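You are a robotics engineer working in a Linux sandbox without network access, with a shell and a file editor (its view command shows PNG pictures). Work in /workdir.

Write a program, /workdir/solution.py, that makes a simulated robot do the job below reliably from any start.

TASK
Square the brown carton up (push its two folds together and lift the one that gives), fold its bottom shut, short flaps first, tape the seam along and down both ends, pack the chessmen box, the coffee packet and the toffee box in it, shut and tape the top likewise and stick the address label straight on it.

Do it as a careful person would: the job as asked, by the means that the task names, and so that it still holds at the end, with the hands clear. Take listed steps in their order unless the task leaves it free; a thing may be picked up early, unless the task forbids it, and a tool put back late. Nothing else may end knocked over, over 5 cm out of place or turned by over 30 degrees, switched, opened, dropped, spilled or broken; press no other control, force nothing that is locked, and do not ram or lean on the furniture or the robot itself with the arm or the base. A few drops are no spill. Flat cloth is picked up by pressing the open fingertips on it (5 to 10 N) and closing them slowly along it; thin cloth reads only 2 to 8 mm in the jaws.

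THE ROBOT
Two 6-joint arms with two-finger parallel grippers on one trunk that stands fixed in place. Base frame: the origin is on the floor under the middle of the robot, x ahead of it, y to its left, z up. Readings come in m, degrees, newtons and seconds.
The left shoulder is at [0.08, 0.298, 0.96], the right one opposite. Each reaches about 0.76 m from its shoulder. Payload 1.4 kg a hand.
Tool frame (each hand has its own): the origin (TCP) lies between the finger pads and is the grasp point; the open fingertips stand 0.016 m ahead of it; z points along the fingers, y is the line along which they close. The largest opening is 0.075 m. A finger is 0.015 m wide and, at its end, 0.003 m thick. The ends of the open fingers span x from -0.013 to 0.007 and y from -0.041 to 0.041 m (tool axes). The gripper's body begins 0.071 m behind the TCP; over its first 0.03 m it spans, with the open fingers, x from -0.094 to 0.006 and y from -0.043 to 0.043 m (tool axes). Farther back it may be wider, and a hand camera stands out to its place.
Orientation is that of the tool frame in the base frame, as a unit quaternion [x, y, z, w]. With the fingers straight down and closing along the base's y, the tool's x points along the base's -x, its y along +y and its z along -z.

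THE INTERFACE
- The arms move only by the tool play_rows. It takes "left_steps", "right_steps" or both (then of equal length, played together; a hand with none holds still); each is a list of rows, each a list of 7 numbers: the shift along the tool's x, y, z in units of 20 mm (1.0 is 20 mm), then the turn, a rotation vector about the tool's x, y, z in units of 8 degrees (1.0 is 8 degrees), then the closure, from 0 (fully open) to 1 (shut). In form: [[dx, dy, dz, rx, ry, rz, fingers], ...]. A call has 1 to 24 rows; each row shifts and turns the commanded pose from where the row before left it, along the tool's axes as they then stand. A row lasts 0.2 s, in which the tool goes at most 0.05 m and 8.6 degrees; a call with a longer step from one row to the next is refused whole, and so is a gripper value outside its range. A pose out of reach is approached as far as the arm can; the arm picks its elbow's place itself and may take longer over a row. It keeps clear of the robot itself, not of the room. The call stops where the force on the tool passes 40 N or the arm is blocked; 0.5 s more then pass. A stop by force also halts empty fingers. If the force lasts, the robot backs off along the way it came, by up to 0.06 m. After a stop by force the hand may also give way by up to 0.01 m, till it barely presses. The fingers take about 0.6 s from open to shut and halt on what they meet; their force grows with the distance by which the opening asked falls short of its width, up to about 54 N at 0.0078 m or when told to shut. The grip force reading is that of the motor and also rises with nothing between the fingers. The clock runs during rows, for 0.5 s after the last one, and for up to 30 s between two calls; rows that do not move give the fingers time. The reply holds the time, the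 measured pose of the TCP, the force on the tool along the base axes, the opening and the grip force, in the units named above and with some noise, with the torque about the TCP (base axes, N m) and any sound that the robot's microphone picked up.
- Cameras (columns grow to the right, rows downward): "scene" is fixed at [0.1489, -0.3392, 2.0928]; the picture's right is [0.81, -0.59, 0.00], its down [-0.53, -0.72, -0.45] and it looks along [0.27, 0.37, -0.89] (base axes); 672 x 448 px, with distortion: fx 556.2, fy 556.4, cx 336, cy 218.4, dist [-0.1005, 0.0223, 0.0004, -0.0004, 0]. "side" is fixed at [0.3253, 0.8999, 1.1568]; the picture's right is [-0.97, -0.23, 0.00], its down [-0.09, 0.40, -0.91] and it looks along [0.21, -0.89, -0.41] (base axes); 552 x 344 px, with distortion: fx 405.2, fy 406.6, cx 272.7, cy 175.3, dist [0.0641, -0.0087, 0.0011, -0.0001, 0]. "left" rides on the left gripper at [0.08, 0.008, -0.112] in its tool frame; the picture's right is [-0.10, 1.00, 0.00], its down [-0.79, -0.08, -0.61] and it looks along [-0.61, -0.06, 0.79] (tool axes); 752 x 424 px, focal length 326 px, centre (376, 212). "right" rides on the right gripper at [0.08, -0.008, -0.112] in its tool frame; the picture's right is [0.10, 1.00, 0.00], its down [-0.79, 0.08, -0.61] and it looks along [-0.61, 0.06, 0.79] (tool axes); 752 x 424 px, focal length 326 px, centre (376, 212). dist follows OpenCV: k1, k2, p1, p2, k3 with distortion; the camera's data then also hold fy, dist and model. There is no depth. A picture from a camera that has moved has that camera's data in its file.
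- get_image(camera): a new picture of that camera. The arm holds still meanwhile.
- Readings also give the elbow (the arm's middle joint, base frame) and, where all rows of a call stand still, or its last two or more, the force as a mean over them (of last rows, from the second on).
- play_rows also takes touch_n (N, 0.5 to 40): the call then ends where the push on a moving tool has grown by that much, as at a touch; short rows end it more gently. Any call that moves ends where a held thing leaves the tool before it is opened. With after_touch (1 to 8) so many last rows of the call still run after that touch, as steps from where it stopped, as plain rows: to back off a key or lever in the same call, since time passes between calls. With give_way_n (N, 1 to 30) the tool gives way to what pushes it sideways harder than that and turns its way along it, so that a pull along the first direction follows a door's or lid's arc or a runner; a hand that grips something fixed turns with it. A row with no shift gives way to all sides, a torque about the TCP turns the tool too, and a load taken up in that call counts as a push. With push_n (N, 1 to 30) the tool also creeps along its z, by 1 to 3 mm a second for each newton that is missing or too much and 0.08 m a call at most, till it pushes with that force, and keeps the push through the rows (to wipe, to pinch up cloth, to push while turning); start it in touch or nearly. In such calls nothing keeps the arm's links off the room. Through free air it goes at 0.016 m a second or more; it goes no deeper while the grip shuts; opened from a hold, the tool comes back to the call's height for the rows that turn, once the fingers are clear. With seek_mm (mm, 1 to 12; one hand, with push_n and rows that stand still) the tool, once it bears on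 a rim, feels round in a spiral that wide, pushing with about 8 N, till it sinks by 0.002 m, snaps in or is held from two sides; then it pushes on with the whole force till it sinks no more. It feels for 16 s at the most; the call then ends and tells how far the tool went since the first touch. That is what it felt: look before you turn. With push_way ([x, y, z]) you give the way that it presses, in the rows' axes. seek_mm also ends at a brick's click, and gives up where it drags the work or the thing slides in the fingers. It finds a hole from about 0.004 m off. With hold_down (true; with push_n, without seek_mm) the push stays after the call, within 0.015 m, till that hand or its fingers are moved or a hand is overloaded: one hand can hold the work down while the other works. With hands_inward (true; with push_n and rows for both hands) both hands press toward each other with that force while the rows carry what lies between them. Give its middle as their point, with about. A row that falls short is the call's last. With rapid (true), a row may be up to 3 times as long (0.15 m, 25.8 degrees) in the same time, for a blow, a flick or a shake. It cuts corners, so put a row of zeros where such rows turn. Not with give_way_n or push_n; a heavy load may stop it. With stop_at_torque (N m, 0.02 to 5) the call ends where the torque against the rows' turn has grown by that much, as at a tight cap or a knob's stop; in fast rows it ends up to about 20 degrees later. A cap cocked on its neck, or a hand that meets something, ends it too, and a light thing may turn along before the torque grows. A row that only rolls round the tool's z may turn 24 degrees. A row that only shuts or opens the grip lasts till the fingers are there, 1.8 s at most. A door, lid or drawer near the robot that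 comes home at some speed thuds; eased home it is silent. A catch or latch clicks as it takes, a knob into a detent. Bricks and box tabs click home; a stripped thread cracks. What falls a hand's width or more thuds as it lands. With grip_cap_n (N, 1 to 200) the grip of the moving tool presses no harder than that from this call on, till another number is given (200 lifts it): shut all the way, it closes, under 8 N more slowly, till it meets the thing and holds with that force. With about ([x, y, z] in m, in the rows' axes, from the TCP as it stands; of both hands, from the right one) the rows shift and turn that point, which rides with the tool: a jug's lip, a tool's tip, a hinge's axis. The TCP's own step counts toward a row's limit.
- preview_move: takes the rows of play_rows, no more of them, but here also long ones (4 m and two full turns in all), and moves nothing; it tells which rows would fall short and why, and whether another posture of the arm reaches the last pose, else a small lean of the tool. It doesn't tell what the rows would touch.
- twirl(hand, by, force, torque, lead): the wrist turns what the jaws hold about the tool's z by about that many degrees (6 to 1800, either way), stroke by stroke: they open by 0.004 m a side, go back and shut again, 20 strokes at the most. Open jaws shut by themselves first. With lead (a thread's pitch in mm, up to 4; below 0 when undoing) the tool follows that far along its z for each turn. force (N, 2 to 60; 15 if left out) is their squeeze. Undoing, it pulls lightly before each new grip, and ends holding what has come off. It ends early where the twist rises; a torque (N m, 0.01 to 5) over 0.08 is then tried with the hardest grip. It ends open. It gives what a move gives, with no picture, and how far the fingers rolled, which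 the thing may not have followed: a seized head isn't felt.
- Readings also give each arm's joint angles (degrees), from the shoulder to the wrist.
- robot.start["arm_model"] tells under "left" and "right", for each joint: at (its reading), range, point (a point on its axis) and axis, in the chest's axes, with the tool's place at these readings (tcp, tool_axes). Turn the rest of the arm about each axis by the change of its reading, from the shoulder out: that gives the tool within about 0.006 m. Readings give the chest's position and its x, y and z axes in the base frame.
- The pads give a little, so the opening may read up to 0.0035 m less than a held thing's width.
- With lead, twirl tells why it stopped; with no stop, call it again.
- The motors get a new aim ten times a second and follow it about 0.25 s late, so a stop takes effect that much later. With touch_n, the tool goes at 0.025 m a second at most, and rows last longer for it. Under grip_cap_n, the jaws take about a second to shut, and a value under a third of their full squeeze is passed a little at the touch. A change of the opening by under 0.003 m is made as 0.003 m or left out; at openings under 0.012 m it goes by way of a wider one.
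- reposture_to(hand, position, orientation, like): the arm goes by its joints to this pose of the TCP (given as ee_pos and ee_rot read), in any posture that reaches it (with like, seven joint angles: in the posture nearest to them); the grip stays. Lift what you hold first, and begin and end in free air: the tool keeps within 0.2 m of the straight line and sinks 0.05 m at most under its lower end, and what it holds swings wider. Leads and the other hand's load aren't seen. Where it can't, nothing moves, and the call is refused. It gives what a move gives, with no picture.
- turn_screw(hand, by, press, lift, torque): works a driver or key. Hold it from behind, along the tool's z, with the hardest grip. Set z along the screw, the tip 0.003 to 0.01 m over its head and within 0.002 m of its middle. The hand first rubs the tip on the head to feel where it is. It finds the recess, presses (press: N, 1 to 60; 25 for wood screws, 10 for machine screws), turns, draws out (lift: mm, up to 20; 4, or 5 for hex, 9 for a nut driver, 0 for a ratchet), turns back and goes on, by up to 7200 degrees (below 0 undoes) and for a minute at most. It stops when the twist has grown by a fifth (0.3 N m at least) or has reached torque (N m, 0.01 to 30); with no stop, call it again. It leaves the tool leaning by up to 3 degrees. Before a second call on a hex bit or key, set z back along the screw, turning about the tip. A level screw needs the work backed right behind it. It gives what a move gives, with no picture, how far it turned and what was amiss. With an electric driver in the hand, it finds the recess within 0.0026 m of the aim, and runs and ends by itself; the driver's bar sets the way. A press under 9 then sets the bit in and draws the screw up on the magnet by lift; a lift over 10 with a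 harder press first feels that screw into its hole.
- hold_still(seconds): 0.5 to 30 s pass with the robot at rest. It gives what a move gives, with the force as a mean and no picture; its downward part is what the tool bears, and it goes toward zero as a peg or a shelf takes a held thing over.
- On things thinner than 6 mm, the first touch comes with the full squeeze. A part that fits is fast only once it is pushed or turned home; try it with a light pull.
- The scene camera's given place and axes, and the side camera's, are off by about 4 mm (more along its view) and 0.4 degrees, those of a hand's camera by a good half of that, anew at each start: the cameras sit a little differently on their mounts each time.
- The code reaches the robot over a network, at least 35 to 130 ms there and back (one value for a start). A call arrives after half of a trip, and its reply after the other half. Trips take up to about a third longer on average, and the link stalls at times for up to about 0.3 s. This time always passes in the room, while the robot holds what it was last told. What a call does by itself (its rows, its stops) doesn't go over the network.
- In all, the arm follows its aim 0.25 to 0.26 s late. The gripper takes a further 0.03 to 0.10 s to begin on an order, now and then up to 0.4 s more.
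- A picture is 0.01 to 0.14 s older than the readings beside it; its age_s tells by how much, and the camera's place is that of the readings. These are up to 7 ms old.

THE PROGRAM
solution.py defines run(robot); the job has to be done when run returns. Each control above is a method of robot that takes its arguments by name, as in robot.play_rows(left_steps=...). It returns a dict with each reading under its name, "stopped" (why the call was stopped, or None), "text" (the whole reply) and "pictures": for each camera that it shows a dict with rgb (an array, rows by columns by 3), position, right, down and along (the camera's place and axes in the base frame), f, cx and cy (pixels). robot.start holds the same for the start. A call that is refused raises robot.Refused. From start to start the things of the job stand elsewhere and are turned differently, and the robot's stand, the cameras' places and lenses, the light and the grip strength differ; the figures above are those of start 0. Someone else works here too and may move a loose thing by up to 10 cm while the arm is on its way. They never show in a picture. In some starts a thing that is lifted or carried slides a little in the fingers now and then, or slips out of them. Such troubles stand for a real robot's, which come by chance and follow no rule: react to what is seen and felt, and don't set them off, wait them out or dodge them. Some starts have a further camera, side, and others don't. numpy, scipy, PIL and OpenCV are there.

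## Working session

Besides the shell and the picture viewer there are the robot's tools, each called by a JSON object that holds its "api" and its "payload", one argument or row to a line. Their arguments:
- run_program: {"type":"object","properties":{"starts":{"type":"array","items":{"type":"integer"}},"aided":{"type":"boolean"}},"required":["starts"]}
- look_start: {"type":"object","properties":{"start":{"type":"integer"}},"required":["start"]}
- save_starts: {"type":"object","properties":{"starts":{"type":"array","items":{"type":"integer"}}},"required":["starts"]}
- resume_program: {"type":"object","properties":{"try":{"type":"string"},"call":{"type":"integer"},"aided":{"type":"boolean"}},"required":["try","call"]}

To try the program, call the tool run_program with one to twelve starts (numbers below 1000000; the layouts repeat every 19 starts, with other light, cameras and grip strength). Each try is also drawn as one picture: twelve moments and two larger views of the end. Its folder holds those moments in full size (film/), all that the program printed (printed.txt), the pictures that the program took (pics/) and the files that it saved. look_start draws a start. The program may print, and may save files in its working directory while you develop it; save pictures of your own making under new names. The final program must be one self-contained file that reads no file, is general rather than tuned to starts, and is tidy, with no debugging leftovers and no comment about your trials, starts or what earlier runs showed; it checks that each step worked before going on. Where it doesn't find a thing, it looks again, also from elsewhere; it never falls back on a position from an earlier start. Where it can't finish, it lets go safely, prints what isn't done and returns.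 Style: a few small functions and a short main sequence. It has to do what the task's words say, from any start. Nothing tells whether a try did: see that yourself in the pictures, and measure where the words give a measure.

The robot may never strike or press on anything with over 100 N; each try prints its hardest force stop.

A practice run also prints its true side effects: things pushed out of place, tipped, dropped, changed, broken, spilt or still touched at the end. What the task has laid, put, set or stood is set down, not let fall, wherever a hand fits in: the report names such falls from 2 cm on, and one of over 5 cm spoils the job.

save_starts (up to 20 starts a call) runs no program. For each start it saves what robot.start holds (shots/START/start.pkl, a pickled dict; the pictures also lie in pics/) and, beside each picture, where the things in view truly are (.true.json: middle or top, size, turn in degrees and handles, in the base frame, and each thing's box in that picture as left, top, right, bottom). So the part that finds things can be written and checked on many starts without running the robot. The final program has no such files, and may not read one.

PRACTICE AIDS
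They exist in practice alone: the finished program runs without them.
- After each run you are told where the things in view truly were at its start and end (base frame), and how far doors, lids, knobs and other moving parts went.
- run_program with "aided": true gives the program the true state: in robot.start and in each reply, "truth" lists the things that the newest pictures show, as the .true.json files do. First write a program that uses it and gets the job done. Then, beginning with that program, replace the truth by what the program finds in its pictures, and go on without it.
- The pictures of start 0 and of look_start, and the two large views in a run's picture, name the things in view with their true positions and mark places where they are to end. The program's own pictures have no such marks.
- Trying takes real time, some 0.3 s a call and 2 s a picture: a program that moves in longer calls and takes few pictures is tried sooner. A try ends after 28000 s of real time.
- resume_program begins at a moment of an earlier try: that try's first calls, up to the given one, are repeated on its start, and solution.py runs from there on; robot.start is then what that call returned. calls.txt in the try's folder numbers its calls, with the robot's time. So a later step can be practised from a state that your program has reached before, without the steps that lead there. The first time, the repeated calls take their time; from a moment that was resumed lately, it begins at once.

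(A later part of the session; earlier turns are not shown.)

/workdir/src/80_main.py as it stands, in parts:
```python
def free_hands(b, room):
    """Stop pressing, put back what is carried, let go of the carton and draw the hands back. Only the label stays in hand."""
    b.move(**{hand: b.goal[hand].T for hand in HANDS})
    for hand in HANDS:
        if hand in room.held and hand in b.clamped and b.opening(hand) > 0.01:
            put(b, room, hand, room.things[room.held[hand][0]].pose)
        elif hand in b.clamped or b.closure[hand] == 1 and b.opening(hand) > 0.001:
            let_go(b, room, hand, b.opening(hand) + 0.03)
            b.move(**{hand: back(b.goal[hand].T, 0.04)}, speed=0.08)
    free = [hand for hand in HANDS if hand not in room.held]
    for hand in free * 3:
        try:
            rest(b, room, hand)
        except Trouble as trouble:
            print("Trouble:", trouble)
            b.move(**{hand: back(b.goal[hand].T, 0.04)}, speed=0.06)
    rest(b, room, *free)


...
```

{"api": "run_program", "payload": {
  "starts": [57,58,61,62,64,66,67,68,70,71,72,75],
  "aided": true
}}

```text
start 57: the program ran to its end; ended at 1205 s after 717 calls; force stops 0; side effects: none; picture: runs/081_start57/film.png
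truly, at the start (base frame, m): brown carton middle [0.493, 0.303, 0.742], turned -106.0 degrees; chessmen box middle [0.646, -0.042, 0.761], turned -18.0 degrees; brown carton inside top [0.451, 0.316, 0.818], turned -106.0 degrees; coffee packet middle [0.642, -0.204, 0.76], turned 158.0 degrees; toffee box middle [0.681, 0.185, 0.757], turned -172.0 degrees; address label middle [0.438, -0.089, 0.815], turned -84.0 degrees; brown carton back bottom flap middle [0.366, 0.184, 0.751], turned to 0.0 degrees (shut 90.0, open 0.0); brown carton back wall middle [0.452, 0.159, 0.751], turned to 178.0 degrees (shut 90.0, open 0.0); brown carton right wall middle [0.442, 0.125, 0.744], turned to 2.0 degrees (shut 90.0, open 0.0); brown carton front bottom flap middle [0.408, 0.328, 0.742], turned to 0.0 degrees (shut 90.0, open 0.0); brown carton left bottom flap middle [0.421, 0.361, 0.748], turned to 0.0 degrees (shut 90.0, open 0.0); brown carton back top flap middle [0.537, 0.135, 0.751], turned to 0.0 degrees (shut 90.0, open 0.0); brown carton left wall middle [0.503, 0.337, 0.748], turned to 2.0 degrees (shut 90.0, open 0.0); label feeder middle [0.464, -0.086, 0.777], turned -84.0 degrees; brown carton front top flap middle [0.579, 0.279, 0.742], turned to 0.0 degrees (shut 90.0, open 0.0); brown carton left top flap middle [0.585, 0.313, 0.748], turned to 0.0 degrees (shut 90.0, open 0.0)
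truly, at the end (base frame, m): brown carton middle [0.459, 0.077, 0.792], turned -134.0 degrees; address label middle [0.437, -0.09, 0.815], turned -83.0 degrees; brown carton back top flap middle [0.371, 0.152, 0.843], turned to 90.3 degrees (shut 90.0, open 0.0); brown carton left top flap middle [0.453, 0.18, 0.838], turned to 91.0 degrees (shut 90.0, open 0.0); brown carton back wall middle [0.344, 0.178, 0.792], turned to 92.6 degrees (shut 90.0, open 0.0); brown carton left wall middle [0.479, 0.209, 0.792], turned to 87.4 degrees (shut 90.0, open 0.0); brown carton front top flap middle [0.432, 0.104, 0.843], turned to 90.3 degrees (shut 90.0, open 0.0); brown carton right top flap middle [0.349, 0.076, 0.839], turned to 90.0 degrees (shut 90.0, open 0.0); brown carton back bottom flap middle [0.371, 0.152, 0.742], turned to 90.0 degrees (shut 90.0, open 0.0); label feeder middle [0.463, -0.087, 0.777], turned -83.0 degrees; brown carton right wall middle [0.324, 0.047, 0.792], turned to 87.4 degrees (shut 90.0, open 0.0); red tape gun middle [0.463, 0.658, 0.769], turned -30.0 degrees
truly, parts that move: brown carton back bottom flap turns from 90 (shut) to 0 (open) degrees: 0 at the start, -10.6 to 90.4 on the way, 90 at the end; brown carton back wall turns from 90 (shut) to 0 (open) degrees: 178 at the start, 45 to 178 on the way, 92.6 at the end; brown carton right wall turns from 90 (shut) to 0 (open) degrees: 2 at the start, 2 to 135 on the way, 87.4 at the end; brown carton front bottom flap turns from 90 (shut) to 0 (open) degrees: 0 at the start, 0 to 90.4 on the way, 90 at the end; brown carton left bottom flap turns from 90 (shut) to 0 (open) degrees: 0 at the start, 0 to 154.6 on the way, 89.7 at the end; brown carton back top flap turns from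 90 (shut) to 0 (open) degrees: 0 at the start, -3.5 to 90.4 on the way, 90.3 at the end; brown carton left wall turns from 90 (shut) to 0 (open) degrees: 2 at the start, 2 to 135 on the way, 87.4 at the end; brown carton front top flap turns from 90 (shut) to 0 (open) degrees: 0 at the start, -10.4 to 90.3 on the way, 90.3 at the end

start 58: the program ran to its end; ended at 1126 s after 669 calls; force stops 0; side effects: none; picture: runs/081_start58/film.png
truly, at the start (base frame, m): brown carton middle [0.392, 0.188, 0.742], turned -102.0 degrees; chessmen box middle [0.379, -0.135, 0.761], turned -167.0 degrees; brown carton inside top [0.349, 0.198, 0.818], turned -102.0 degrees; coffee packet middle [0.606, -0.16, 0.76], turned 125.0 degrees; toffee box middle [0.546, 0.026, 0.757], turned -64.0 degrees; address label middle [0.371, -0.307, 0.815], turned -82.0 degrees; brown carton left bottom flap middle [0.317, 0.24, 0.748], turned to 0.0 degrees (shut 90.0, open 0.0); brown carton front bottom flap middle [0.306, 0.207, 0.742], turned to 0.0 degrees (shut 90.0, open 0.0); brown carton left wall middle [0.4, 0.223, 0.748], turned to 2.0 degrees (shut 90.0, open 0.0); brown carton right wall middle [0.354, 0.007, 0.744], turned to 2.0 degrees (shut 90.0, open 0.0); brown carton right bottom flap middle [0.271, 0.025, 0.744], turned to -0.0 degrees (shut 90.0, open 0.0); brown carton back wall middle [0.361, 0.042, 0.751], turned to 178.0 degrees (shut 90.0, open 0.0); brown carton right top flap middle [0.437, -0.01, 0.744], turned to -0.0 degrees (shut 90.0, open 0.0); brown carton left top flap middle [0.483, 0.205, 0.748], turned to 0.0 degrees (shut 90.0, open 0.0); brown carton back bottom flap middle [0.274, 0.06, 0.751], turned to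 0.0 degrees (shut 90.0, open 0.0); brown carton front top flap middle [0.479, 0.17, 0.742], turned to 0.0 degrees (shut 90.0, open 0.0)
truly, at the end (base frame, m): brown carton middle [0.435, 0.054, 0.792], turned -132.0 degrees; address label middle [0.351, 0.129, 0.845], turned -43.0 degrees; brown carton back top flap middle [0.345, 0.127, 0.843], turned to 90.3 degrees (shut 90.0, open 0.0); brown carton left top flap middle [0.427, 0.157, 0.838], turned to 91.8 degrees (shut 90.0, open 0.0); brown carton back wall middle [0.317, 0.153, 0.792], turned to 92.6 degrees (shut 90.0, open 0.0); red tape gun middle [0.39, 0.481, 0.769], turned 11.0 degrees; brown carton left wall middle [0.451, 0.186, 0.792], turned to 87.4 degrees (shut 90.0, open 0.0); label feeder middle [0.397, -0.304, 0.777], turned -82.0 degrees; brown carton front top flap middle [0.407, 0.08, 0.843], turned to 90.3 degrees (shut 90.0, open 0.0); brown carton right top flap middle [0.325, 0.05, 0.839], turned to 90.0 degrees (shut 90.0, open 0.0); brown carton back bottom flap middle [0.345, 0.127, 0.742], turned to 90.0 degrees (shut 90.0, open 0.0); brown carton right wall middle [0.301, 0.021, 0.792], turned to 87.4 degrees (shut 90.0, open 0.0)
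truly, parts that move: brown carton left bottom flap turns from 90 (shut) to 0 (open) degrees: 0 at the start, 0 to 150.6 on the way, 89.7 at the end; brown carton front bottom flap turns from 90 (shut) to 0 (open) degrees: 0 at the start, 0 to 90.4 on the way, 90.2 at the end; brown carton left wall turns from 90 (shut) to 0 (open) degrees: 2 at the start, 2 to 135 on the way, 87.4 at the end; brown carton right wall turns from 90 (shut) to 0 (open) degrees: 2 at the start, 2 to 135 on the way, 87.4 at the end; brown carton right bottom flap turns from 90 (shut) to 0 (open) degrees: -0 at the start, -0 to 95.7 on the way, 89.7 at the end; brown carton back wall turns from 90 (shut) to 0 (open) degrees: 178 at the start, 45 to 178 on the way, 92.6 at the end; brown carton right top flap turns from 90 (shut) to 0 (open) degrees: -0 at the start, -0 to 93.8 on the way, 90 at the end; brown carton left top flap turns from 90 (shut) to 0 (open) degrees: 0 at the start, -0.8 to 152 on the way, 91.8 at the end

start 61: the program ran to its end; ended at 1161 s after 686 calls; force stops 0; side effects: none; picture: runs/081_start61/film.png
truly, at the start (base frame, m): brown carton middle [0.325, 0.24, 0.742], turned -90.0 degrees; chessmen box middle [0.47, -0.14, 0.761], turned 0.0 degrees; brown carton inside top [0.28, 0.24, 0.818], turned -90.0 degrees; coffee packet middle [0.452, -0.257, 0.76], turned 89.0 degrees; toffee box middle [0.553, -0.035, 0.757], turned 98.0 degrees; address label middle [0.255, -0.205, 0.815], turned -90.0 degrees; brown carton left wall middle [0.325, 0.275, 0.748], turned to 2.0 degrees (shut 90.0, open 0.0); brown carton left bottom flap middle [0.24, 0.275, 0.748], turned to 0.0 degrees (shut 90.0, open 0.0); brown carton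 front bottom flap middle [0.236, 0.24, 0.742], turned to 0.0 degrees (shut 90.0, open 0.0); brown carton left top flap middle [0.41, 0.275, 0.748], turned to 0.0 degrees (shut 90.0, open 0.0); brown carton front top flap middle [0.414, 0.24, 0.742], turned to 0.0 degrees (shut 90.0, open 0.0); brown carton back wall middle [0.325, 0.09, 0.751], turned to 178.0 degrees (shut 90.0, open 0.0); brown carton back bottom flap middle [0.236, 0.09, 0.751], turned to 0.0 degrees (shut 90.0, open 0.0); brown carton back top flap middle [0.414, 0.09, 0.751], turned to 0.0 degrees (shut 90.0, open 0.0); label feeder middle [0.281, -0.205, 0.777], turned -90.0 degrees; brown carton right top flap middle [0.41, 0.055, 0.744], turned to -0.0 degrees (shut 90.0, open 0.0)
truly, at the end (base frame, m): brown carton middle [0.465, 0.066, 0.792], turned -133.0 degrees; address label middle [0.383, 0.137, 0.845], turned -45.0 degrees; brown carton back top flap middle [0.376, 0.14, 0.843], turned to 90.3 degrees (shut 90.0, open 0.0); label feeder middle [0.281, -0.205, 0.777], turned -90.0 degrees; brown carton left top flap middle [0.458, 0.169, 0.838], turned to 91.7 degrees (shut 90.0, open 0.0); brown carton back wall middle [0.348, 0.166, 0.792], turned to 92.6 degrees (shut 90.0, open 0.0); red tape gun middle [0.405, 0.492, 0.769], turned 10.0 degrees; brown carton left wall middle [0.482, 0.198, 0.792], turned to 87.4 degrees (shut 90.0, open 0.0); brown carton front top flap middle [0.437, 0.092, 0.843], turned to 90.3 degrees (shut 90.0, open 0.0); brown carton right top flap middle [0.355, 0.063, 0.839], turned to 90.0 degrees (shut 90.0, open 0.0); brown carton right wall middle [0.33, 0.034, 0.792], turned to 87.4 degrees (shut 90.0, open 0.0)
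truly, parts that move: brown carton left wall turns from 90 (shut) to 0 (open) degrees: 2 at the start, 2 to 135 on the way, 87.4 at the end; brown carton left bottom flap turns from 90 (shut) to 0 (open) degrees: 0 at the start, 0 to 147 on the way, 89.7 at the end; brown carton front bottom flap turns from 90 (shut) to 0 (open) degrees: 0 at the start, -0.5 to 90.3 on the way, 90 at the end; brown carton left top flap turns from 90 (shut) to 0 (open) degrees: 0 at the start, 0 to 151.6 on the way, 91.7 at the end; brown carton front top flap turns from 90 (shut) to 0 (open) degrees: 0 at the start, -11.1 to 90.4 on the way, 90.3 at the end; brown carton back wall turns from 90 (shut) to 0 (open) degrees: 178 at the start, 45 to 178 on the way, 92.6 at the end; brown carton back bottom flap turns from 90 (shut) to 0 (open) degrees: 0 at the start, -11.3 to 90.3 on the way, 90 at the end; brown carton back top flap turns from 90 (shut) to 0 (open) degrees: 0 at the start, -4.3 to 90.4 on the way, 90.3 at the end

start 62: the program ran to its end; ended at 1239 s after 707 calls; force stops 0; side effects: none; picture: runs/081_start62/film.png
truly, at the start (base frame, m): brown carton middle [0.331, 0.289, 0.742], turned -113.0 degrees; chessmen box middle [0.564, -0.133, 0.761], turned 157.0 degrees; brown carton inside top [0.29, 0.306, 0.818], turned -113.0 degrees; coffee packet middle [0.321, -0.343, 0.76], turned -177.0 degrees; toffee box middle [0.531, -0.004, 0.757], turned -156.0 degrees; address label middle [0.313, -0.091, 0.815], turned -98.0 degrees; brown carton back wall middle [0.272, 0.151, 0.751], turned to 178.0 degrees (shut 90.0, open 0.0); brown carton left wall middle [0.344, 0.321, 0.748], turned to 2.0 degrees (shut 90.0, open 0.0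); brown carton front top flap middle [0.413, 0.254, 0.742], turned to 0.0 degrees (shut 90.0, open 0.0); brown carton back top flap middle [0.354, 0.116, 0.751], turned to 0.0 degrees (shut 90.0, open 0.0); brown carton left top flap middle [0.423, 0.288, 0.748], turned to 0.0 degrees (shut 90.0, open 0.0); brown carton front bottom flap middle [0.249, 0.323, 0.742], turned to 0.0 degrees (shut 90.0, open 0.0); brown carton back bottom flap middle [0.191, 0.185, 0.751], turned to 0.0 degrees (shut 90.0, open 0.0); brown carton left bottom flap middle [0.266, 0.354, 0.748], turned to 0.0 degrees (shut 90.0, open 0.0); leaflet middle [0.65, 0.276, 0.873], turned -89.0 degrees; red tape gun middle [0.366, 0.519, 0.769], turned 5.0 degrees
truly, at the end (base frame, m): brown carton middle [0.466, 0.093, 0.792], turned -134.0 degrees; address label middle [0.386, 0.167, 0.845], turned -44.0 degrees; brown carton back top flap middle [0.383, 0.173, 0.843], turned to 90.3 degrees (shut 90.0, open 0.0); brown carton back wall middle [0.355, 0.199, 0.792], turned to 90.1 degrees (shut 90.0, open 0.0); brown carton left top flap middle [0.462, 0.199, 0.838], turned to 91.9 degrees (shut 90.0, open 0.0); label feeder middle [0.339, -0.094, 0.777], turned -98.0 degrees; brown carton left wall middle [0.488, 0.227, 0.792], turned to 89.9 degrees (shut 90.0, open 0.0); brown carton front top flap middle [0.439, 0.119, 0.843], turned to 90.3 degrees (shut 90.0, open 0.0); brown carton right top flap middle [0.36, 0.093, 0.839], turned to 90.0 degrees (shut 90.0, open 0.0); red tape gun middle [0.376, 0.521, 0.769], turned 5.0 degrees; brown carton back bottom flap middle [0.383, 0.173, 0.742], turned to 90.0 degrees (shut 90.0, open 0.0); brown carton right wall middle [0.333, 0.065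, 0.792], turned to 89.9 degrees (shut 90.0, open 0.0); leaflet middle [0.65, 0.276, 0.873], turned -89.0 degrees
truly, parts that move: brown carton back wall turns from 90 (shut) to 0 (open) degrees: 178 at the start, 45 to 178 on the way, 90.1 at the end; brown carton left wall turns from 90 (shut) to 0 (open) degrees: 2 at the start, 2 to 135 on the way, 89.9 at the end; brown carton front top flap turns from 90 (shut) to 0 (open) degrees: 0 at the start, -11 to 90.4 on the way, 90.3 at the end; brown carton back top flap turns from 90 (shut) to 0 (open) degrees: 0 at the start, -6.1 to 90.4 on the way, 90.3 at the end; brown carton left top flap turns from 90 (shut) to 0 (open) degrees: 0 at the start, 0 to 152 on the way, 91.9 at the end; brown carton front bottom flap turns from 90 (shut) to 0 (open) degrees: 0 at the start, -0.8 to 90.7 on the way, 90 at the end; brown carton back bottom flap turns from 90 (shut) to 0 (open) degrees: 0 at the start, -11.5 to 90.3 on the way, 90 at the end; brown carton left bottom flap turns from 90 (shut) to 0 (open) degrees: 0 at the start, 0 to 151.8 on the way, 89.7 at the end

start 64: the program ran to its end; ended at 1254 s after 737 calls; force stops 0; side effects: none; picture: runs/081_start64/film.png
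truly, at the start (base frame, m): brown carton middle [0.311, 0.161, 0.742], turned -43.0 degrees; chessmen box middle [0.506, -0.302, 0.761], turned -9.0 degrees; brown carton inside top [0.28, 0.129, 0.818], turned -43.0 degrees; coffee packet middle [0.605, -0.117, 0.76], turned -26.0 degrees; toffee box middle [0.466, -0.136, 0.757], turned -14.0 degrees; address label middle [0.257, -0.204, 0.815], turned -85.0 degrees; label feeder middle [0.283, -0.202, 0.777], turned -85.0 degrees; brown carton left bottom flap middle [0.227, 0.123, 0.748], turned to 0.0 degrees (shut 90.0, open 0.0); brown carton front bottom flap middle [0.25, 0.096, 0.742], turned to 0.0 degrees (shut 90.0, open 0.0); brown carton right bottom flap middle [0.387, -0.028, 0.744], turned to -0.0 degrees (shut 90.0, open 0.0); brown carton back bottom flap middle [0.359, -0.006, 0.751], turned to 0.0 degrees (shut 90.0, open 0.0); brown carton left wall middle [0.285, 0.185, 0.748], turned to 2.0 degrees (shut 90.0, open 0.0); brown carton back wall middle [0.42, 0.058, 0.751], turned to 178.0 degrees (shut 90.0, open 0.0); brown carton left top flap middle [0.343, 0.247, 0.748], turned to 0.0 degrees (shut 90.0, open 0.0); brown carton front top flap middle [0.372, 0.226, 0.742], turned to 0.0 degrees (shut 90.0, open 0.0); brown carton back top flap middle [0.481, 0.123, 0.751], turned to 0.0 degrees (shut 90.0, open 0.0)
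truly, at the end (base frame, m): brown carton middle [0.462, 0.057, 0.792], turned -131.0 degrees; address label middle [0.381, 0.127, 0.845], turned -44.0 degrees; brown carton back top flap middle [0.374, 0.133, 0.843], turned to 90.3 degrees (shut 90.0, open 0.0); label feeder middle [0.28, -0.208, 0.777], turned -79.0 degrees; brown carton left top flap middle [0.452, 0.163, 0.836], turned to 94.0 degrees (shut 90.0, open 0.0); brown carton back wall middle [0.345, 0.158, 0.792], turned to 90.5 degrees (shut 90.0, open 0.0); red tape gun middle [0.4, 0.516, 0.769], turned 27.0 degrees; brown carton front top flap middle [0.433, 0.083, 0.843], turned to 90.3 degrees (shut 90.0, open 0.0); brown carton right top flap middle [0.355, 0.052, 0.839], turned to 90.0 degrees (shut 90.0, open 0.0); brown carton right wall middle [0.33, 0.024, 0.792], turned to 89.5 degrees (shut 90.0, open 0.0)
truly, parts that move: brown carton left bottom flap turns from 90 (shut) to 0 (open) degrees: 0 at the start, 0 to 153.8 on the way, 89.7 at the end; brown carton front bottom flap turns from 90 (shut) to 0 (open) degrees: 0 at the start, 0 to 90.6 on the way, 90 at the end; brown carton right bottom flap turns from 90 (shut) to 0 (open) degrees: -0 at the start, -0 to 95.9 on the way, 89.7 at the end; brown carton back bottom flap turns from 90 (shut) to 0 (open) degrees: 0 at the start, -10.6 to 90.4 on the way, 90 at the end; brown carton left wall turns from 90 (shut) to 0 (open) degrees: 2 at the start, 2 to 135 on the way, 89.5 at the end; brown carton back wall turns from 90 (shut) to 0 (open) degrees: 178 at the start, 45 to 178 on the way, 90.5 at the end; brown carton left top flap turns from 90 (shut) to 0 (open) degrees: 0 at the start, -0.3 to 155.3 on the way, 94 at the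 end; brown carton front top flap turns from 90 (shut) to 0 (open) degrees: 0 at the start, -10.7 to 90.4 on the way, 90.3 at the end

start 66: the program ran to its end; ended at 1326 s after 780 calls; force stops 0; side effects: none; picture: runs/081_start66/film.png
truly, at the start (base frame, m): brown carton middle [0.375, 0.19, 0.742], turned -90.0 degrees; chessmen box middle [0.55, -0.141, 0.761], turned 102.0 degrees; brown carton inside top [0.33, 0.19, 0.818], turned -90.0 degrees; coffee packet middle [0.464, -0.29, 0.76], turned -82.0 degrees; toffee box middle [0.575, 0.021, 0.757], turned -106.0 degrees; address label middle [0.305, -0.255, 0.815], turned -90.0 degrees; brown carton right bottom flap middle [0.29, 0.005, 0.744], turned to -0.0 degrees (shut 90.0, open 0.0); label feeder middle [0.331, -0.255, 0.777], turned -90.0 degrees; brown carton right wall middle [0.375, 0.005, 0.744], turned to 2.0 degrees (shut 90.0, open 0.0); brown carton back bottom flap middle [0.286, 0.04, 0.751], turned to 0.0 degrees (shut 90.0, open 0.0); brown carton back wall middle [0.375, 0.04, 0.751], turned to 178.0 degrees (shut 90.0, open 0.0); brown carton back top flap middle [0.464, 0.04, 0.751], turned to 0.0 degrees (shut 90.0, open 0.0); brown carton front bottom flap middle [0.286, 0.19, 0.742], turned to 0.0 degrees (shut 90.0, open 0.0); brown carton left bottom flap middle [0.29, 0.225, 0.748], turned to 0.0 degrees (shut 90.0, open 0.0); brown carton left wall middle [0.375, 0.225, 0.748], turned to 2.0 degrees (shut 90.0, open 0.0); brown carton front top flap middle [0.464, 0.19, 0.742], turned to 0.0 degrees (shut 90.0, open 0.0)
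truly, at the end (base frame, m): brown carton middle [0.467, 0.06, 0.792], turned -133.0 degrees; address label middle [0.387, 0.128, 0.845], turned -49.0 degrees; brown carton back top flap middle [0.378, 0.135, 0.843], turned to 90.3 degrees (shut 90.0, open 0.0); brown carton left top flap middle [0.46, 0.163, 0.838], turned to 92.1 degrees (shut 90.0, open 0.0); brown carton back wall middle [0.351, 0.161, 0.792], turned to 92.5 degrees (shut 90.0, open 0.0); label feeder middle [0.331, -0.255, 0.777], turned -90.0 degrees; red tape gun middle [0.455, 0.441, 0.769], turned 9.0 degrees; brown carton left wall middle [0.485, 0.192, 0.792], turned to 87.5 degrees (shut 90.0, open 0.0); brown carton front top flap middle [0.439, 0.087, 0.843], turned to 90.3 degrees (shut 90.0, open 0.0); brown carton right top flap middle [0.357, 0.058, 0.839], turned to 90.0 degrees (shut 90.0, open 0.0); brown carton back bottom flap middle [0.378, 0.135, 0.742], turned to 90.0 degrees (shut 90.0, open 0.0); brown carton right wall middle [0.332, 0.03, 0.792], turned to 87.5 degrees (shut 90.0, open 0.0)
truly, parts that move: brown carton right bottom flap turns from 90 (shut) to 0 (open) degrees: -0 at the start, -0 to 96.4 on the way, 89.7 at the end; brown carton right wall turns from 90 (shut) to 0 (open) degrees: 2 at the start, 2 to 135 on the way, 87.5 at the end; brown carton back bottom flap turns from 90 (shut) to 0 (open) degrees: 0 at the start, -11.3 to 90.4 on the way, 90 at the end; brown carton back wall turns from 90 (shut) to 0 (open) degrees: 178 at the start, 45 to 178 on the way, 92.5 at the end; brown carton back top flap turns from 90 (shut) to 0 (open) degrees: 0 at the start, -3.5 to 90.4 on the way, 90.3 at the end; brown carton front bottom flap turns from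 90 (shut) to 0 (open) degrees: 0 at the start, 0 to 90.4 on the way, 90 at the end; brown carton left bottom flap turns from 90 (shut) to 0 (open) degrees: 0 at the start, 0 to 151 on the way, 89.7 at the end; brown carton left wall turns from 90 (shut) to 0 (open) degrees: 2 at the start, 2 to 135 on the way, 87.5 at the end

start 67: the program ran to its end; ended at 1212 s after 754 calls; force stops 0; side effects: none; picture: runs/081_start67/film.png
truly, at the start (base frame, m): brown carton middle [0.387, 0.3, 0.742], turned -86.0 degrees; chessmen box middle [0.609, 0.174, 0.761], turned -97.0 degrees; brown carton inside top [0.342, 0.297, 0.818], turned -86.0 degrees; coffee packet middle [0.342, -0.224, 0.76], turned 165.0 degrees; toffee box middle [0.606, -0.026, 0.757], turned -44.0 degrees; address label middle [0.446, -0.039, 0.815], turned -87.0 degrees; brown carton left bottom flap middle [0.3, 0.329, 0.748], turned to 0.0 degrees (shut 90.0, open 0.0); brown carton front bottom flap middle [0.298, 0.294, 0.742], turned to 0.0 degrees (shut 90.0, open 0.0); brown carton left wall middle [0.384, 0.335, 0.748], turned to 2.0 degrees (shut 90.0, open 0.0); brown carton back bottom flap middle [0.31, 0.144, 0.751], turned to 0.0 degrees (shut 90.0, open 0.0); brown carton back wall middle [0.398, 0.151, 0.751], turned to 178.0 degrees (shut 90.0, open 0.0); brown carton left top flap middle [0.469, 0.342, 0.748], turned to 0.0 degrees (shut 90.0, open 0.0); brown carton front top flap middle [0.475, 0.307, 0.742], turned to 0.0 degrees (shut 90.0, open 0.0); brown carton back top flap middle [0.487, 0.158, 0.751], turned to 0.0 degrees (shut 90.0, open 0.0); label feeder middle [0.471, -0.037, 0.777], turned -87.0 degrees
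truly, at the end (base frame, m): brown carton middle [0.452, 0.104, 0.792], turned -137.0 degrees; address label middle [0.445, -0.04, 0.815], turned -86.0 degrees; brown carton back top flap middle [0.369, 0.185, 0.843], turned to 90.3 degrees (shut 90.0, open 0.0); brown carton left top flap middle [0.452, 0.208, 0.838], turned to 91.4 degrees (shut 90.0, open 0.0); brown carton back wall middle [0.343, 0.213, 0.792], turned to 92.4 degrees (shut 90.0, open 0.0); brown carton front top flap middle [0.426, 0.132, 0.843], turned to 90.3 degrees (shut 90.0, open 0.0); brown carton left wall middle [0.479, 0.235, 0.792], turned to 87.6 degrees (shut 90.0, open 0.0); brown carton right top flap middle [0.342, 0.109, 0.839], turned to 90.0 degrees (shut 90.0, open 0.0); brown carton right wall middle [0.315, 0.082, 0.792], turned to 87.6 degrees (shut 90.0, open 0.0); label feeder middle [0.471, -0.038, 0.777], turned -86.0 degrees
truly, parts that move: brown carton left bottom flap turns from 90 (shut) to 0 (open) degrees: 0 at the start, 0 to 150.6 on the way, 89.7 at the end; brown carton front bottom flap turns from 90 (shut) to 0 (open) degrees: 0 at the start, -0.4 to 90.4 on the way, 90.2 at the end; brown carton left wall turns from 90 (shut) to 0 (open) degrees: 2 at the start, 2 to 135 on the way, 87.6 at the end; brown carton back bottom flap turns from 90 (shut) to 0 (open) degrees: 0 at the start, -11.8 to 90.4 on the way, 90 at the end; brown carton back wall turns from 90 (shut) to 0 (open) degrees: 178 at the start, 45 to 178 on the way, 92.4 at the end; brown carton left top flap turns from 90 (shut) to 0 (open) degrees: 0 at the start, 0 to 151.3 on the way, 91.4 at the end; brown carton front top flap turns from 90 (shut) to 0 (open) degrees: 0 at the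 start, -11.1 to 90.4 on the way, 90.3 at the end; brown carton back top flap turns from 90 (shut) to 0 (open) degrees: 0 at the start, -3.5 to 90.4 on the way, 90.3 at the end

start 68: the program ran to its end; ended at 977 s after 512 calls; force stops 0; side effects: none; picture: runs/081_start68/film.png
truly, at the start (base frame, m): brown carton middle [0.525, 0.29, 0.742], turned -90.0 degrees; chessmen box middle [0.776, -0.11, 0.761], turned -76.0 degrees; brown carton inside top [0.48, 0.29, 0.818], turned -90.0 degrees; coffee packet middle [0.633, -0.195, 0.76], turned -89.0 degrees; toffee box middle [0.748, 0.07, 0.757], turned -9.0 degrees; address label middle [0.455, -0.155, 0.815], turned -90.0 degrees; brown carton front bottom flap middle [0.436, 0.29, 0.742], turned to 0.0 degrees (shut 90.0, open 0.0); brown carton back bottom flap middle [0.436, 0.14, 0.751], turned to 0.0 degrees (shut 90.0, open 0.0); brown carton left bottom flap middle [0.44, 0.325, 0.748], turned to 0.0 degrees (shut 90.0, open 0.0); brown carton right bottom flap middle [0.44, 0.105, 0.744], turned to -0.0 degrees (shut 90.0, open 0.0); brown carton back wall middle [0.525, 0.14, 0.751], turned to 178.0 degrees (shut 90.0, open 0.0); brown carton left wall middle [0.525, 0.325, 0.748], turned to 2.0 degrees (shut 90.0, open 0.0); brown carton right wall middle [0.525, 0.105, 0.744], turned to 2.0 degrees (shut 90.0, open 0.0); label feeder middle [0.481, -0.155, 0.777], turned -90.0 degrees; brown carton left top flap middle [0.61, 0.325, 0.748], turned to 0.0 degrees (shut 90.0, open 0.0); brown carton front top flap middle [0.614, 0.29, 0.742], turned to 0.0 degrees (shut 90.0, open 0.0)
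truly, at the end (base frame, m): brown carton middle [0.611, 0.176, 0.746], turned -124.0 degrees; chessmen box middle [0.776, -0.11, 0.761], turned -76.0 degrees; brown carton inside top [0.577, 0.199, 0.825], turned -124.0 degrees; coffee packet middle [0.633, -0.195, 0.76], turned -89.0 degrees; toffee box middle [0.74, 0.048, 0.757], turned -6.0 degrees; address label middle [0.455, -0.155, 0.815], turned -90.0 degrees; brown carton back bottom flap middle [0.484, 0.136, 0.863], turned to -0.5 degrees (shut 90.0, open 0.0); label feeder middle [0.481, -0.155, 0.777], turned -90.0 degrees; brown carton left bottom flap middle [0.573, 0.265, 0.801], turned to 14.2 degrees (shut 90.0, open 0.0); brown carton right bottom flap middle [0.451, 0.085, 0.804], turned to -2.3 degrees (shut 90.0, open 0.0); brown carton front bottom flap middle [0.537, 0.226, 0.745], turned to -8.4 degrees (shut 90.0, open 0.0); brown carton back wall middle [0.558, 0.086, 0.857], turned to 134.0 degrees (shut 90.0, open 0.0); red tape gun middle [0.466, 0.626, 0.769], turned -30.0 degrees; brown carton left wall middle [0.646, 0.224, 0.803], turned to 46.0 degrees (shut 90.0, open 0.0); brown carton right wall middle [0.522, 0.039, 0.8], turned to 46.0 degrees (shut 90.0, open 0.0); brown carton right top flap middle [0.593, -0.008, 0.795], turned to 0.1 degrees (shut 90.0, open 0.0)
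truly, parts that move: brown carton front bottom flap turns from 90 (shut) to 0 (open) degrees: 0 at the start, -20 to 0.1 on the way, -8.4 at the end; brown carton back bottom flap turns from 90 (shut) to 0 (open) degrees: 0 at the start, -33.8 to 17.8 on the way, -0.5 at the end; brown carton left bottom flap turns from 90 (shut) to 0 (open) degrees: 0 at the start, 0 to 49.6 on the way, 14.2 at the end; brown carton right bottom flap turns from 90 (shut) to 0 (open) degrees: -0 at the start, -14 to 12.9 on the way, -2.3 at the end; brown carton back wall turns from 90 (shut) to 0 (open) degrees: 178 at the start, 45 to 178 on the way, 134 at the end; brown carton left wall turns from 90 (shut) to 0 (open) degrees: 2 at the start, 2 to 135 on the way, 46 at the end; brown carton right wall turns from 90 (shut) to 0 (open) degrees: 2 at the start, 2 to 135 on the way, 46 at the end; brown carton left top flap turns from 90 (shut) to 0 (open) degrees: 0 at the start, -0.3 to 3.9 on the way, -0.3 at the end

start 70: the program ran to its end; ended at 1175 s after 725 calls; force stops 0; side effects: none; picture: runs/081_start70/film.png
truly, at the start (base frame, m): brown carton middle [0.458, 0.29, 0.742], turned -99.0 degrees; chessmen box middle [0.437, -0.001, 0.761], turned 173.0 degrees; brown carton inside top [0.414, 0.297, 0.818], turned -99.0 degrees; coffee packet middle [0.569, -0.125, 0.76], turned 24.0 degrees; toffee box middle [0.449, -0.171, 0.757], turned 67.0 degrees; address label middle [0.256, -0.09, 0.815], turned -79.0 degrees; brown carton back bottom flap middle [0.346, 0.156, 0.751], turned to 0.0 degrees (shut 90.0, open 0.0); brown carton front bottom flap middle [0.37, 0.304, 0.742], turned to 0.0 degrees (shut 90.0, open 0.0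); brown carton left bottom flap middle [0.38, 0.338, 0.748], turned to 0.0 degrees (shut 90.0, open 0.0); brown carton back wall middle [0.434, 0.142, 0.751], turned to 178.0 degrees (shut 90.0, open 0.0); brown carton right bottom flap middle [0.345, 0.12, 0.744], turned to -0.0 degrees (shut 90.0, open 0.0); brown carton left wall middle [0.464, 0.324, 0.748], turned to 2.0 degrees (shut 90.0, open 0.0); brown carton right wall middle [0.428, 0.107, 0.744], turned to 2.0 degrees (shut 90.0, open 0.0); brown carton back top flap middle [0.522, 0.127, 0.751], turned to 0.0 degrees (shut 90.0, open 0.0); brown carton front top flap middle [0.546, 0.275, 0.742], turned to 0.0 degrees (shut 90.0, open 0.0); brown carton left top flap middle [0.548, 0.311, 0.748], turned to 0.0 degrees (shut 90.0, open 0.0)
truly, at the end (base frame, m): brown carton middle [0.473, 0.106, 0.792], turned -133.0 degrees; address label middle [0.393, 0.177, 0.845], turned -45.0 degrees; brown carton back top flap middle [0.385, 0.18, 0.843], turned to 90.3 degrees (shut 90.0, open 0.0); brown carton back wall middle [0.357, 0.206, 0.792], turned to 92.4 degrees (shut 90.0, open 0.0); brown carton left top flap middle [0.467, 0.209, 0.837], turned to 93.0 degrees (shut 90.0, open 0.0); brown carton left wall middle [0.491, 0.238, 0.792], turned to 87.6 degrees (shut 90.0, open 0.0); brown carton front top flap middle [0.446, 0.132, 0.843], turned to 90.3 degrees (shut 90.0, open 0.0); brown carton right top flap middle [0.364, 0.103, 0.839], turned to 90.0 degrees (shut 90.0, open 0.0); label feeder middle [0.281, -0.085, 0.777], turned -79.0 degrees; brown carton back bottom flap middle [0.385, 0.18, 0.742], turned to 90.0 degrees (shut 90.0, open 0.0); brown carton right wall middle [0.339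, 0.074, 0.792], turned to 87.6 degrees (shut 90.0, open 0.0); red tape gun middle [0.449, 0.589, 0.769], turned 2.0 degrees
truly, parts that move: brown carton back bottom flap turns from 90 (shut) to 0 (open) degrees: 0 at the start, -11.8 to 90.3 on the way, 90 at the end; brown carton front bottom flap turns from 90 (shut) to 0 (open) degrees: 0 at the start, 0 to 90.4 on the way, 90.2 at the end; brown carton left bottom flap turns from 90 (shut) to 0 (open) degrees: 0 at the start, 0 to 151.4 on the way, 89.7 at the end; brown carton back wall turns from 90 (shut) to 0 (open) degrees: 178 at the start, 45 to 178 on the way, 92.4 at the end; brown carton right bottom flap turns from 90 (shut) to 0 (open) degrees: -0 at the start, -0 to 98.4 on the way, 89.7 at the end; brown carton left wall turns from 90 (shut) to 0 (open) degrees: 2 at the start, 2 to 135 on the way, 87.6 at the end; brown carton right wall turns from 90 (shut) to 0 (open) degrees: 2 at the start, 2 to 135 on the way, 87.6 at the end; brown carton back top flap turns from 90 (shut) to 0 (open) degrees: 0 at the start, -5.7 to 90.4 on the way, 90.3 at the end

start 71: the program ran to its end; ended at 953 s after 550 calls; force stops 1, the hardest at 41 N; side effects: none; picture: runs/081_start71/film.png
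truly, at the start (base frame, m): brown carton middle [0.356, 0.195, 0.742], turned -103.0 degrees; chessmen box middle [0.469, -0.153, 0.761], turned 91.0 degrees; brown carton inside top [0.313, 0.205, 0.818], turned -103.0 degrees; coffee packet middle [0.48, -0.323, 0.76], turned 38.0 degrees; toffee box middle [0.509, 0.021, 0.757], turned -3.0 degrees; address label middle [0.23, -0.177, 0.815], turned -94.0 degrees; brown carton left wall middle [0.364, 0.229, 0.748], turned to 2.0 degrees (shut 90.0, open 0.0); brown carton left bottom flap middle [0.282, 0.249, 0.748], turned to 0.0 degrees (shut 90.0, open 0.0); brown carton front bottom flap middle [0.27, 0.215, 0.742], turned to 0.0 degrees (shut 90.0, open 0.0); brown carton left top flap middle [0.447, 0.21, 0.748], turned to 0.0 degrees (shut 90.0, open 0.0); brown carton front top flap middle [0.443, 0.175, 0.742], turned to 0.0 degrees (shut 90.0, open 0.0); brown carton back wall middle [0.322, 0.049, 0.751], turned to 178.0 degrees (shut 90.0, open 0.0); brown carton back bottom flap middle [0.236, 0.07, 0.751], turned to 0.0 degrees (shut 90.0, open 0.0); brown carton back top flap middle [0.408, 0.029, 0.751], turned to 0.0 degrees (shut 90.0, open 0.0); brown carton right wall middle [0.314, 0.015, 0.744], turned to 2.0 degrees (shut 90.0, open 0.0); brown carton right bottom flap middle [0.231, 0.034, 0.744], turned to -0.0 degrees (shut 90.0, open 0.0)
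truly, at the end (base frame, m): brown carton middle [0.45, 0.206, 0.792], turned -132.0 degrees; chessmen box middle [0.355, 0.257, 0.768], turned 50.0 degrees; brown carton inside top [0.393, 0.258, 0.748], turned -132.0 degrees; coffee packet middle [0.456, 0.017, 0.76], turned 43.0 degrees; toffee box middle [0.442, -0.199, 0.757], turned 0.0 degrees; address label middle [0.23, -0.177, 0.815], turned -94.0 degrees; brown carton back top flap middle [0.332, 0.304, 0.881], turned to 1.2 degrees (shut 90.0, open 0.0); brown carton left top flap middle [0.465, 0.338, 0.877], turned to 1.2 degrees (shut 90.0, open 0.0); brown carton right top flap middle [0.315, 0.172, 0.877], turned to -1.2 degrees (shut 90.0, open 0.0); brown carton back wall middle [0.332, 0.305, 0.792], turned to 92.4 degrees (shut 90.0, open 0.0); brown carton front top flap middle [0.45, 0.205, 0.881], turned to -1.5 degrees (shut 90.0, open 0.0); brown carton left wall middle [0.466, 0.338, 0.792], turned to 87.6 degrees (shut 90.0, open 0.0); brown carton right wall middle [0.315, 0.173, 0.792], turned to 87.6 degrees (shut 90.0, open 0.0); brown carton back bottom flap middle [0.36, 0.279, 0.742], turned to 90.0 degrees (shut 90.0, open 0.0); label feeder middle [0.256, -0.178, 0.777], turned -94.0 degrees; brown carton left bottom flap middle [0.441, 0.309, 0.745], turned to 89.7 degrees (shut 90.0, open 0.0)
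truly, parts that move: brown carton left wall turns from 90 (shut) to 0 (open) degrees: 2 at the start, 2 to 135 on the way, 87.6 at the end; brown carton left bottom flap turns from 90 (shut) to 0 (open) degrees: 0 at the start, -0.3 to 150.9 on the way, 89.7 at the end; brown carton front bottom flap turns from 90 (shut) to 0 (open) degrees: 0 at the start, 0 to 90.4 on the way, 90 at the end; brown carton left top flap turns from 90 (shut) to 0 (open) degrees: 0 at the start, 0 to 3 on the way, 1.2 at the end; brown carton front top flap turns from 90 (shut) to 0 (open) degrees: 0 at the start, -2.9 to 8.1 on the way, -1.5 at the end; brown carton back wall turns from 90 (shut) to 0 (open) degrees: 178 at the start, 45 to 178 on the way, 92.4 at the end; brown carton back bottom flap turns from 90 (shut) to 0 (open) degrees: 0 at the start, -11.4 to 90.3 on the way, 90 at the end; brown carton back top flap turns from 90 (shut) to 0 (open) degrees: 0 at the start, 0 to 2 on the way, 1.2 at the end

start 72: the program ran to its end; ended at 1434 s after 851 calls; force stops 1, the hardest at 50 N; side effects: none; picture: runs/081_start72/film.png
truly, at the start (base frame, m): brown carton middle [0.361, 0.16, 0.742], turned -94.0 degrees; chessmen box middle [0.568, -0.095, 0.761], turned 19.0 degrees; brown carton inside top [0.316, 0.163, 0.818], turned -94.0 degrees; coffee packet middle [0.734, -0.145, 0.76], turned -36.0 degrees; toffee box middle [0.624, 0.149, 0.757], turned 42.0 degrees; address label middle [0.431, -0.261, 0.815], turned -95.0 degrees; brown carton left wall middle [0.363, 0.195, 0.748], turned to 2.0 degrees (shut 90.0, open 0.0); brown carton left bottom flap middle [0.278, 0.2, 0.748], turned to 0.0 degrees (shut 90.0, open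 0.0); brown carton front bottom flap middle [0.272, 0.166, 0.742], turned to 0.0 degrees (shut 90.0, open 0.0); brown carton left top flap middle [0.448, 0.189, 0.748], turned to 0.0 degrees (shut 90.0, open 0.0); brown carton front top flap middle [0.449, 0.154, 0.742], turned to 0.0 degrees (shut 90.0, open 0.0); brown carton back bottom flap middle [0.262, 0.016, 0.751], turned to 0.0 degrees (shut 90.0, open 0.0); brown carton back wall middle [0.351, 0.01, 0.751], turned to 178.0 degrees (shut 90.0, open 0.0); brown carton back top flap middle [0.44, 0.005, 0.751], turned to 0.0 degrees (shut 90.0, open 0.0); label feeder middle [0.457, -0.264, 0.777], turned -95.0 degrees; red tape gun middle [0.527, 0.506, 0.769], turned -17.0 degrees
truly, at the end (base frame, m): brown carton middle [0.463, 0.047, 0.792], turned -138.0 degrees; address label middle [0.389, 0.123, 0.845], turned -49.0 degrees; brown carton back top flap middle [0.381, 0.128, 0.843], turned to 90.3 degrees (shut 90.0, open 0.0); brown carton back wall middle [0.355, 0.157, 0.792], turned to 92.5 degrees (shut 90.0, open 0.0); brown carton left top flap middle [0.465, 0.15, 0.835], turned to 95.9 degrees (shut 90.0, open 0.0); label feeder middle [0.457, -0.264, 0.777], turned -95.0 degrees; brown carton left wall middle [0.492, 0.177, 0.792], turned to 87.5 degrees (shut 90.0, open 0.0); brown carton front top flap middle [0.437, 0.076, 0.843], turned to 90.3 degrees (shut 90.0, open 0.0); brown carton right top flap middle [0.353, 0.054, 0.839], turned to 90.0 degrees (shut 90.0, open 0.0); brown carton right wall middle [0.326, 0.027, 0.792], turned to 87.5 degrees (shut 90.0, open 0.0); brown carton back bottom flap middle [0.381, 0.128, 0.742], turned to 90.0 degrees (shut 90.0, open 0.0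); red tape gun middle [0.528, 0.51, 0.769], turned -17.0 degrees
truly, parts that move: brown carton left wall turns from 90 (shut) to 0 (open) degrees: 2 at the start, 2 to 135 on the way, 87.5 at the end; brown carton left bottom flap turns from 90 (shut) to 0 (open) degrees: 0 at the start, -0.5 to 156.2 on the way, 89.7 at the end; brown carton front bottom flap turns from 90 (shut) to 0 (open) degrees: 0 at the start, 0 to 90.4 on the way, 90 at the end; brown carton left top flap turns from 90 (shut) to 0 (open) degrees: 0 at the start, -1.5 to 158.5 on the way, 95.9 at the end; brown carton front top flap turns from 90 (shut) to 0 (open) degrees: 0 at the start, -10.3 to 90.4 on the way, 90.3 at the end; brown carton back bottom flap turns from 90 (shut) to 0 (open) degrees: 0 at the start, -11.1 to 90.4 on the way, 90 at the end; brown carton back wall turns from 90 (shut) to 0 (open) degrees: 178 at the start, 45 to 178 on the way, 92.5 at the end; brown carton back top flap turns from 90 (shut) to 0 (open) degrees: 0 at the start, -3.7 to 90.5 on the way, 90.3 at the end

start 75: the program ran to its end; ended at 1104 s after 655 calls; force stops 0; side effects: none; picture: runs/081_start75/film.png
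truly, at the start (base frame, m): brown carton middle [0.437, 0.248, 0.742], turned -103.0 degrees; chessmen box middle [0.671, 0.142, 0.761], turned 169.0 degrees; brown carton inside top [0.393, 0.258, 0.818], turned -103.0 degrees; coffee packet middle [0.688, -0.078, 0.76], turned 83.0 degrees; toffee box middle [0.59, -0.15, 0.757], turned -128.0 degrees; address label middle [0.387, -0.135, 0.815], turned -58.0 degrees; brown carton left bottom flap middle [0.362, 0.302, 0.748], turned to 0.0 degrees (shut 90.0, open 0.0); brown carton front bottom flap middle [0.35, 0.268, 0.742], turned to 0.0 degrees (shut 90.0, open 0.0); brown carton left wall middle [0.445, 0.283, 0.748], turned to 2.0 degrees (shut 90.0, open 0.0); brown carton back bottom flap middle [0.316, 0.122, 0.751], turned to 0.0 degrees (shut 90.0, open 0.0); brown carton left top flap middle [0.528, 0.263, 0.748], turned to 0.0 degrees (shut 90.0, open 0.0); brown carton back wall middle [0.403, 0.102, 0.751], turned to 178.0 degrees (shut 90.0, open 0.0); brown carton front top flap middle [0.523, 0.228, 0.742], turned to 0.0 degrees (shut 90.0, open 0.0); brown carton right bottom flap middle [0.312, 0.087, 0.744], turned to -0.0 degrees (shut 90.0, open 0.0); brown carton right wall middle [0.395, 0.068, 0.744], turned to 2.0 degrees (shut 90.0, open 0.0); brown carton back top flap middle [0.49, 0.082, 0.751], turned to 0.0 degrees (shut 90.0, open 0.0)
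truly, at the end (base frame, m): brown carton middle [0.457, 0.06, 0.792], turned -133.0 degrees; address label middle [0.377, 0.126, 0.845], turned -48.0 degrees; brown carton back top flap middle [0.369, 0.134, 0.843], turned to 90.3 degrees (shut 90.0, open 0.0); brown carton left top flap middle [0.451, 0.163, 0.839], turned to 90.6 degrees (shut 90.0, open 0.0); brown carton back wall middle [0.341, 0.161, 0.792], turned to 92.6 degrees (shut 90.0, open 0.0); label feeder middle [0.409, -0.122, 0.777], turned -59.0 degrees; brown carton left wall middle [0.476, 0.192, 0.792], turned to 87.4 degrees (shut 90.0, open 0.0); brown carton front top flap middle [0.429, 0.086, 0.843], turned to 90.3 degrees (shut 90.0, open 0.0); brown carton right top flap middle [0.347, 0.058, 0.839], turned to 90.0 degrees (shut 90.0, open 0.0); brown carton right wall middle [0.322, 0.029, 0.792], turned to 87.4 degrees (shut 90.0, open 0.0); red tape gun middle [0.592, 0.508, 0.769], turned 15.0 degrees
truly, parts that move: brown carton left bottom flap turns from 90 (shut) to 0 (open) degrees: 0 at the start, 0 to 155.5 on the way, 89.7 at the end; brown carton front bottom flap turns from 90 (shut) to 0 (open) degrees: 0 at the start, 0 to 90.4 on the way, 90 at the end; brown carton left wall turns from 90 (shut) to 0 (open) degrees: 2 at the start, 2 to 135 on the way, 87.4 at the end; brown carton back bottom flap turns from 90 (shut) to 0 (open) degrees: 0 at the start, -11.1 to 90.3 on the way, 90 at the end; brown carton left top flap turns from 90 (shut) to 0 (open) degrees: 0 at the start, 0 to 149.8 on the way, 90.6 at the end; brown carton back wall turns from 90 (shut) to 0 (open) degrees: 178 at the start, 45 to 178 on the way, 92.6 at the end; brown carton front top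 flap turns from 90 (shut) to 0 (open) degrees: 0 at the start, -11.2 to 90.3 on the way, 90.3 at the end; brown carton right bottom flap turns from 90 (shut) to 0 (open) degrees: -0 at the start, -0 to 97.9 on the way, 89.7 at the end
```

```bash
cd /workdir; for d in runs/081_*; do echo "# $d $(grep '^==' $d/printed.txt | tail -1)"; grep -A1 "^Trouble\|^Traceback\|^Not done" $d/printed.txt | grep -v "^--\|^ *$" | tr '\n' ' ' | sed 's/Trouble: /\n /g; s/  */ /g' | cut -c1-150 | head -8; echo; done
```

```text
# runs/081_start57 == 12 stick the label on #566 t=1026 cpu=77

 the label isn't in the fingers at address/stick_label/held_label/require #592 [30.0, 74.9] snap 
 the label isn't in the fingers at address/stick_label/held_label/require #621 [30.0, 74.9] snap 
 the label isn't in the fingers at address/stick_label/held_label/require #650 [30.0, 74.9] snap 
 the label isn't in the fingers at address/stick_label/held_label/require #679 [30.0, 74.9] snap 
 the label isn't in the fingers at address/stick_label/held_label/require #708 [30.0, 74.9] snap Not done: stick the label on; put the tape gun back s

# runs/081_start58 == 13 put the tape gun back #646 t=1103 cpu=95

 the carton has moved at address/check_label/confirm/require #637 [74.9, 74.9] snap 

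# runs/081_start61 == 13 put the tape gun back #663 t=1138 cpu=92

 the chessmen box has moved at pack/shift/pick/confirm/require #389 [74.8, 75.0] snap 

# runs/081_start62 == 13 put the tape gun back #684 t=1216 cpu=107

# runs/081_start64 == 13 put the tape gun back #714 t=1230 cpu=93

 the carton doesn't stay square at step/square/require #167 [75.1, 74.9] 
 the label isn't in the fingers at address/stick_label/held_label/require #642 [30.1, 75.1] snap 
 the label isn't in the fingers at address/stick_label/held_label/require #675 [30.1, 75.1] snap 

# runs/081_start66 == 13 put the tape gun back #757 t=1304 cpu=98

 the carton doesn't stay square at step/square/require #186 [74.9, 74.9] 
 the fingertips miss the folds at step/square/open_up/require #203 [0.0, 74.9] 
 the carton doesn't stay square at step/square/require #239 [74.9, 74.9] 
 the carton doesn't stay square at step/square/require #272 [74.9, 74.9] 

# runs/081_start67 == 12 stick the label on #603 t=1044 cpu=97

 the label isn't in the fingers at address/stick_label/held_label/require #629 [30.0, 74.9] snap 
 the label isn't in the fingers at address/stick_label/held_label/require #658 [30.0, 74.9] snap 
 the label isn't in the fingers at address/stick_label/held_label/require #687 [30.0, 74.9] snap 
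 the label isn't in the fingers at address/stick_label/held_label/require #716 [30.0, 74.9] snap 
 the label isn't in the fingers at address/stick_label/held_label/require #745 [30.0, 74.9] snap Not done: stick the label on; put the tape gun back s

# runs/081_start68 == 5 shut and tape the bottom #230 t=445 cpu=50

 the carton doesn't stay square at step/square/require #159 [74.8, 75.0] 
 the carton isn't found at step/tape/find/require #295 [74.8, 75.0] 
 the carton isn't found at review/find/require #320 [74.8, 75.0] 
 the carton isn't found at review/find/require #344 [74.8, 75.0] 
 the carton isn't found at review/find/require #368 [74.8, 75.0] 
 the carton isn't found at review/find/require #392 [74.8, 75.0] Not done: shut and tape the bottom; lay the carton on its side; stand it on its botto
 the carton isn't found at review/find/require #416 [74.8, 75.0] 

# runs/081_start70 == 13 put the tape gun back #702 t=1155 cpu=94

# runs/081_start71 == 9 pack the coffee packet #401 t=711 cpu=74

 the coffee packet has moved at pack/stow/pick/confirm/require #430 [75.0, 75.0] snap 
 stopped in row 6 (left hand): the force on the tool passed its limit at 41 N (the readings are from after the stop); the commanded pose is now the me
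 the coffee packet isn't down in the carton at pack/stow/require #484 [55.4, 75.0] snap 
 the coffee packet isn't down in the carton at pack/stow/require #511 [55.4, 75.0] snap 
 the coffee packet isn't down in the carton at pack/stow/require #538 [55.4, 75.0] snap Not done: pack the coffee packet; pack the toffee box; shut an

# runs/081_start72 == 13 put the tape gun back #828 t=1413 cpu=104

 stopped in row 5 (left hand): the held thing left the tool; the commanded pose is now the measured one at step/tape/travel/swing/play #250 [0.0, 74.9
 stopped in row 20 (left hand): the force on the tool passed its limit at 50 N (the readings are from after the stop); the commanded pose is now the m

# runs/081_start75 == 13 put the tape gun back #632 t=1082 cpu=79
```

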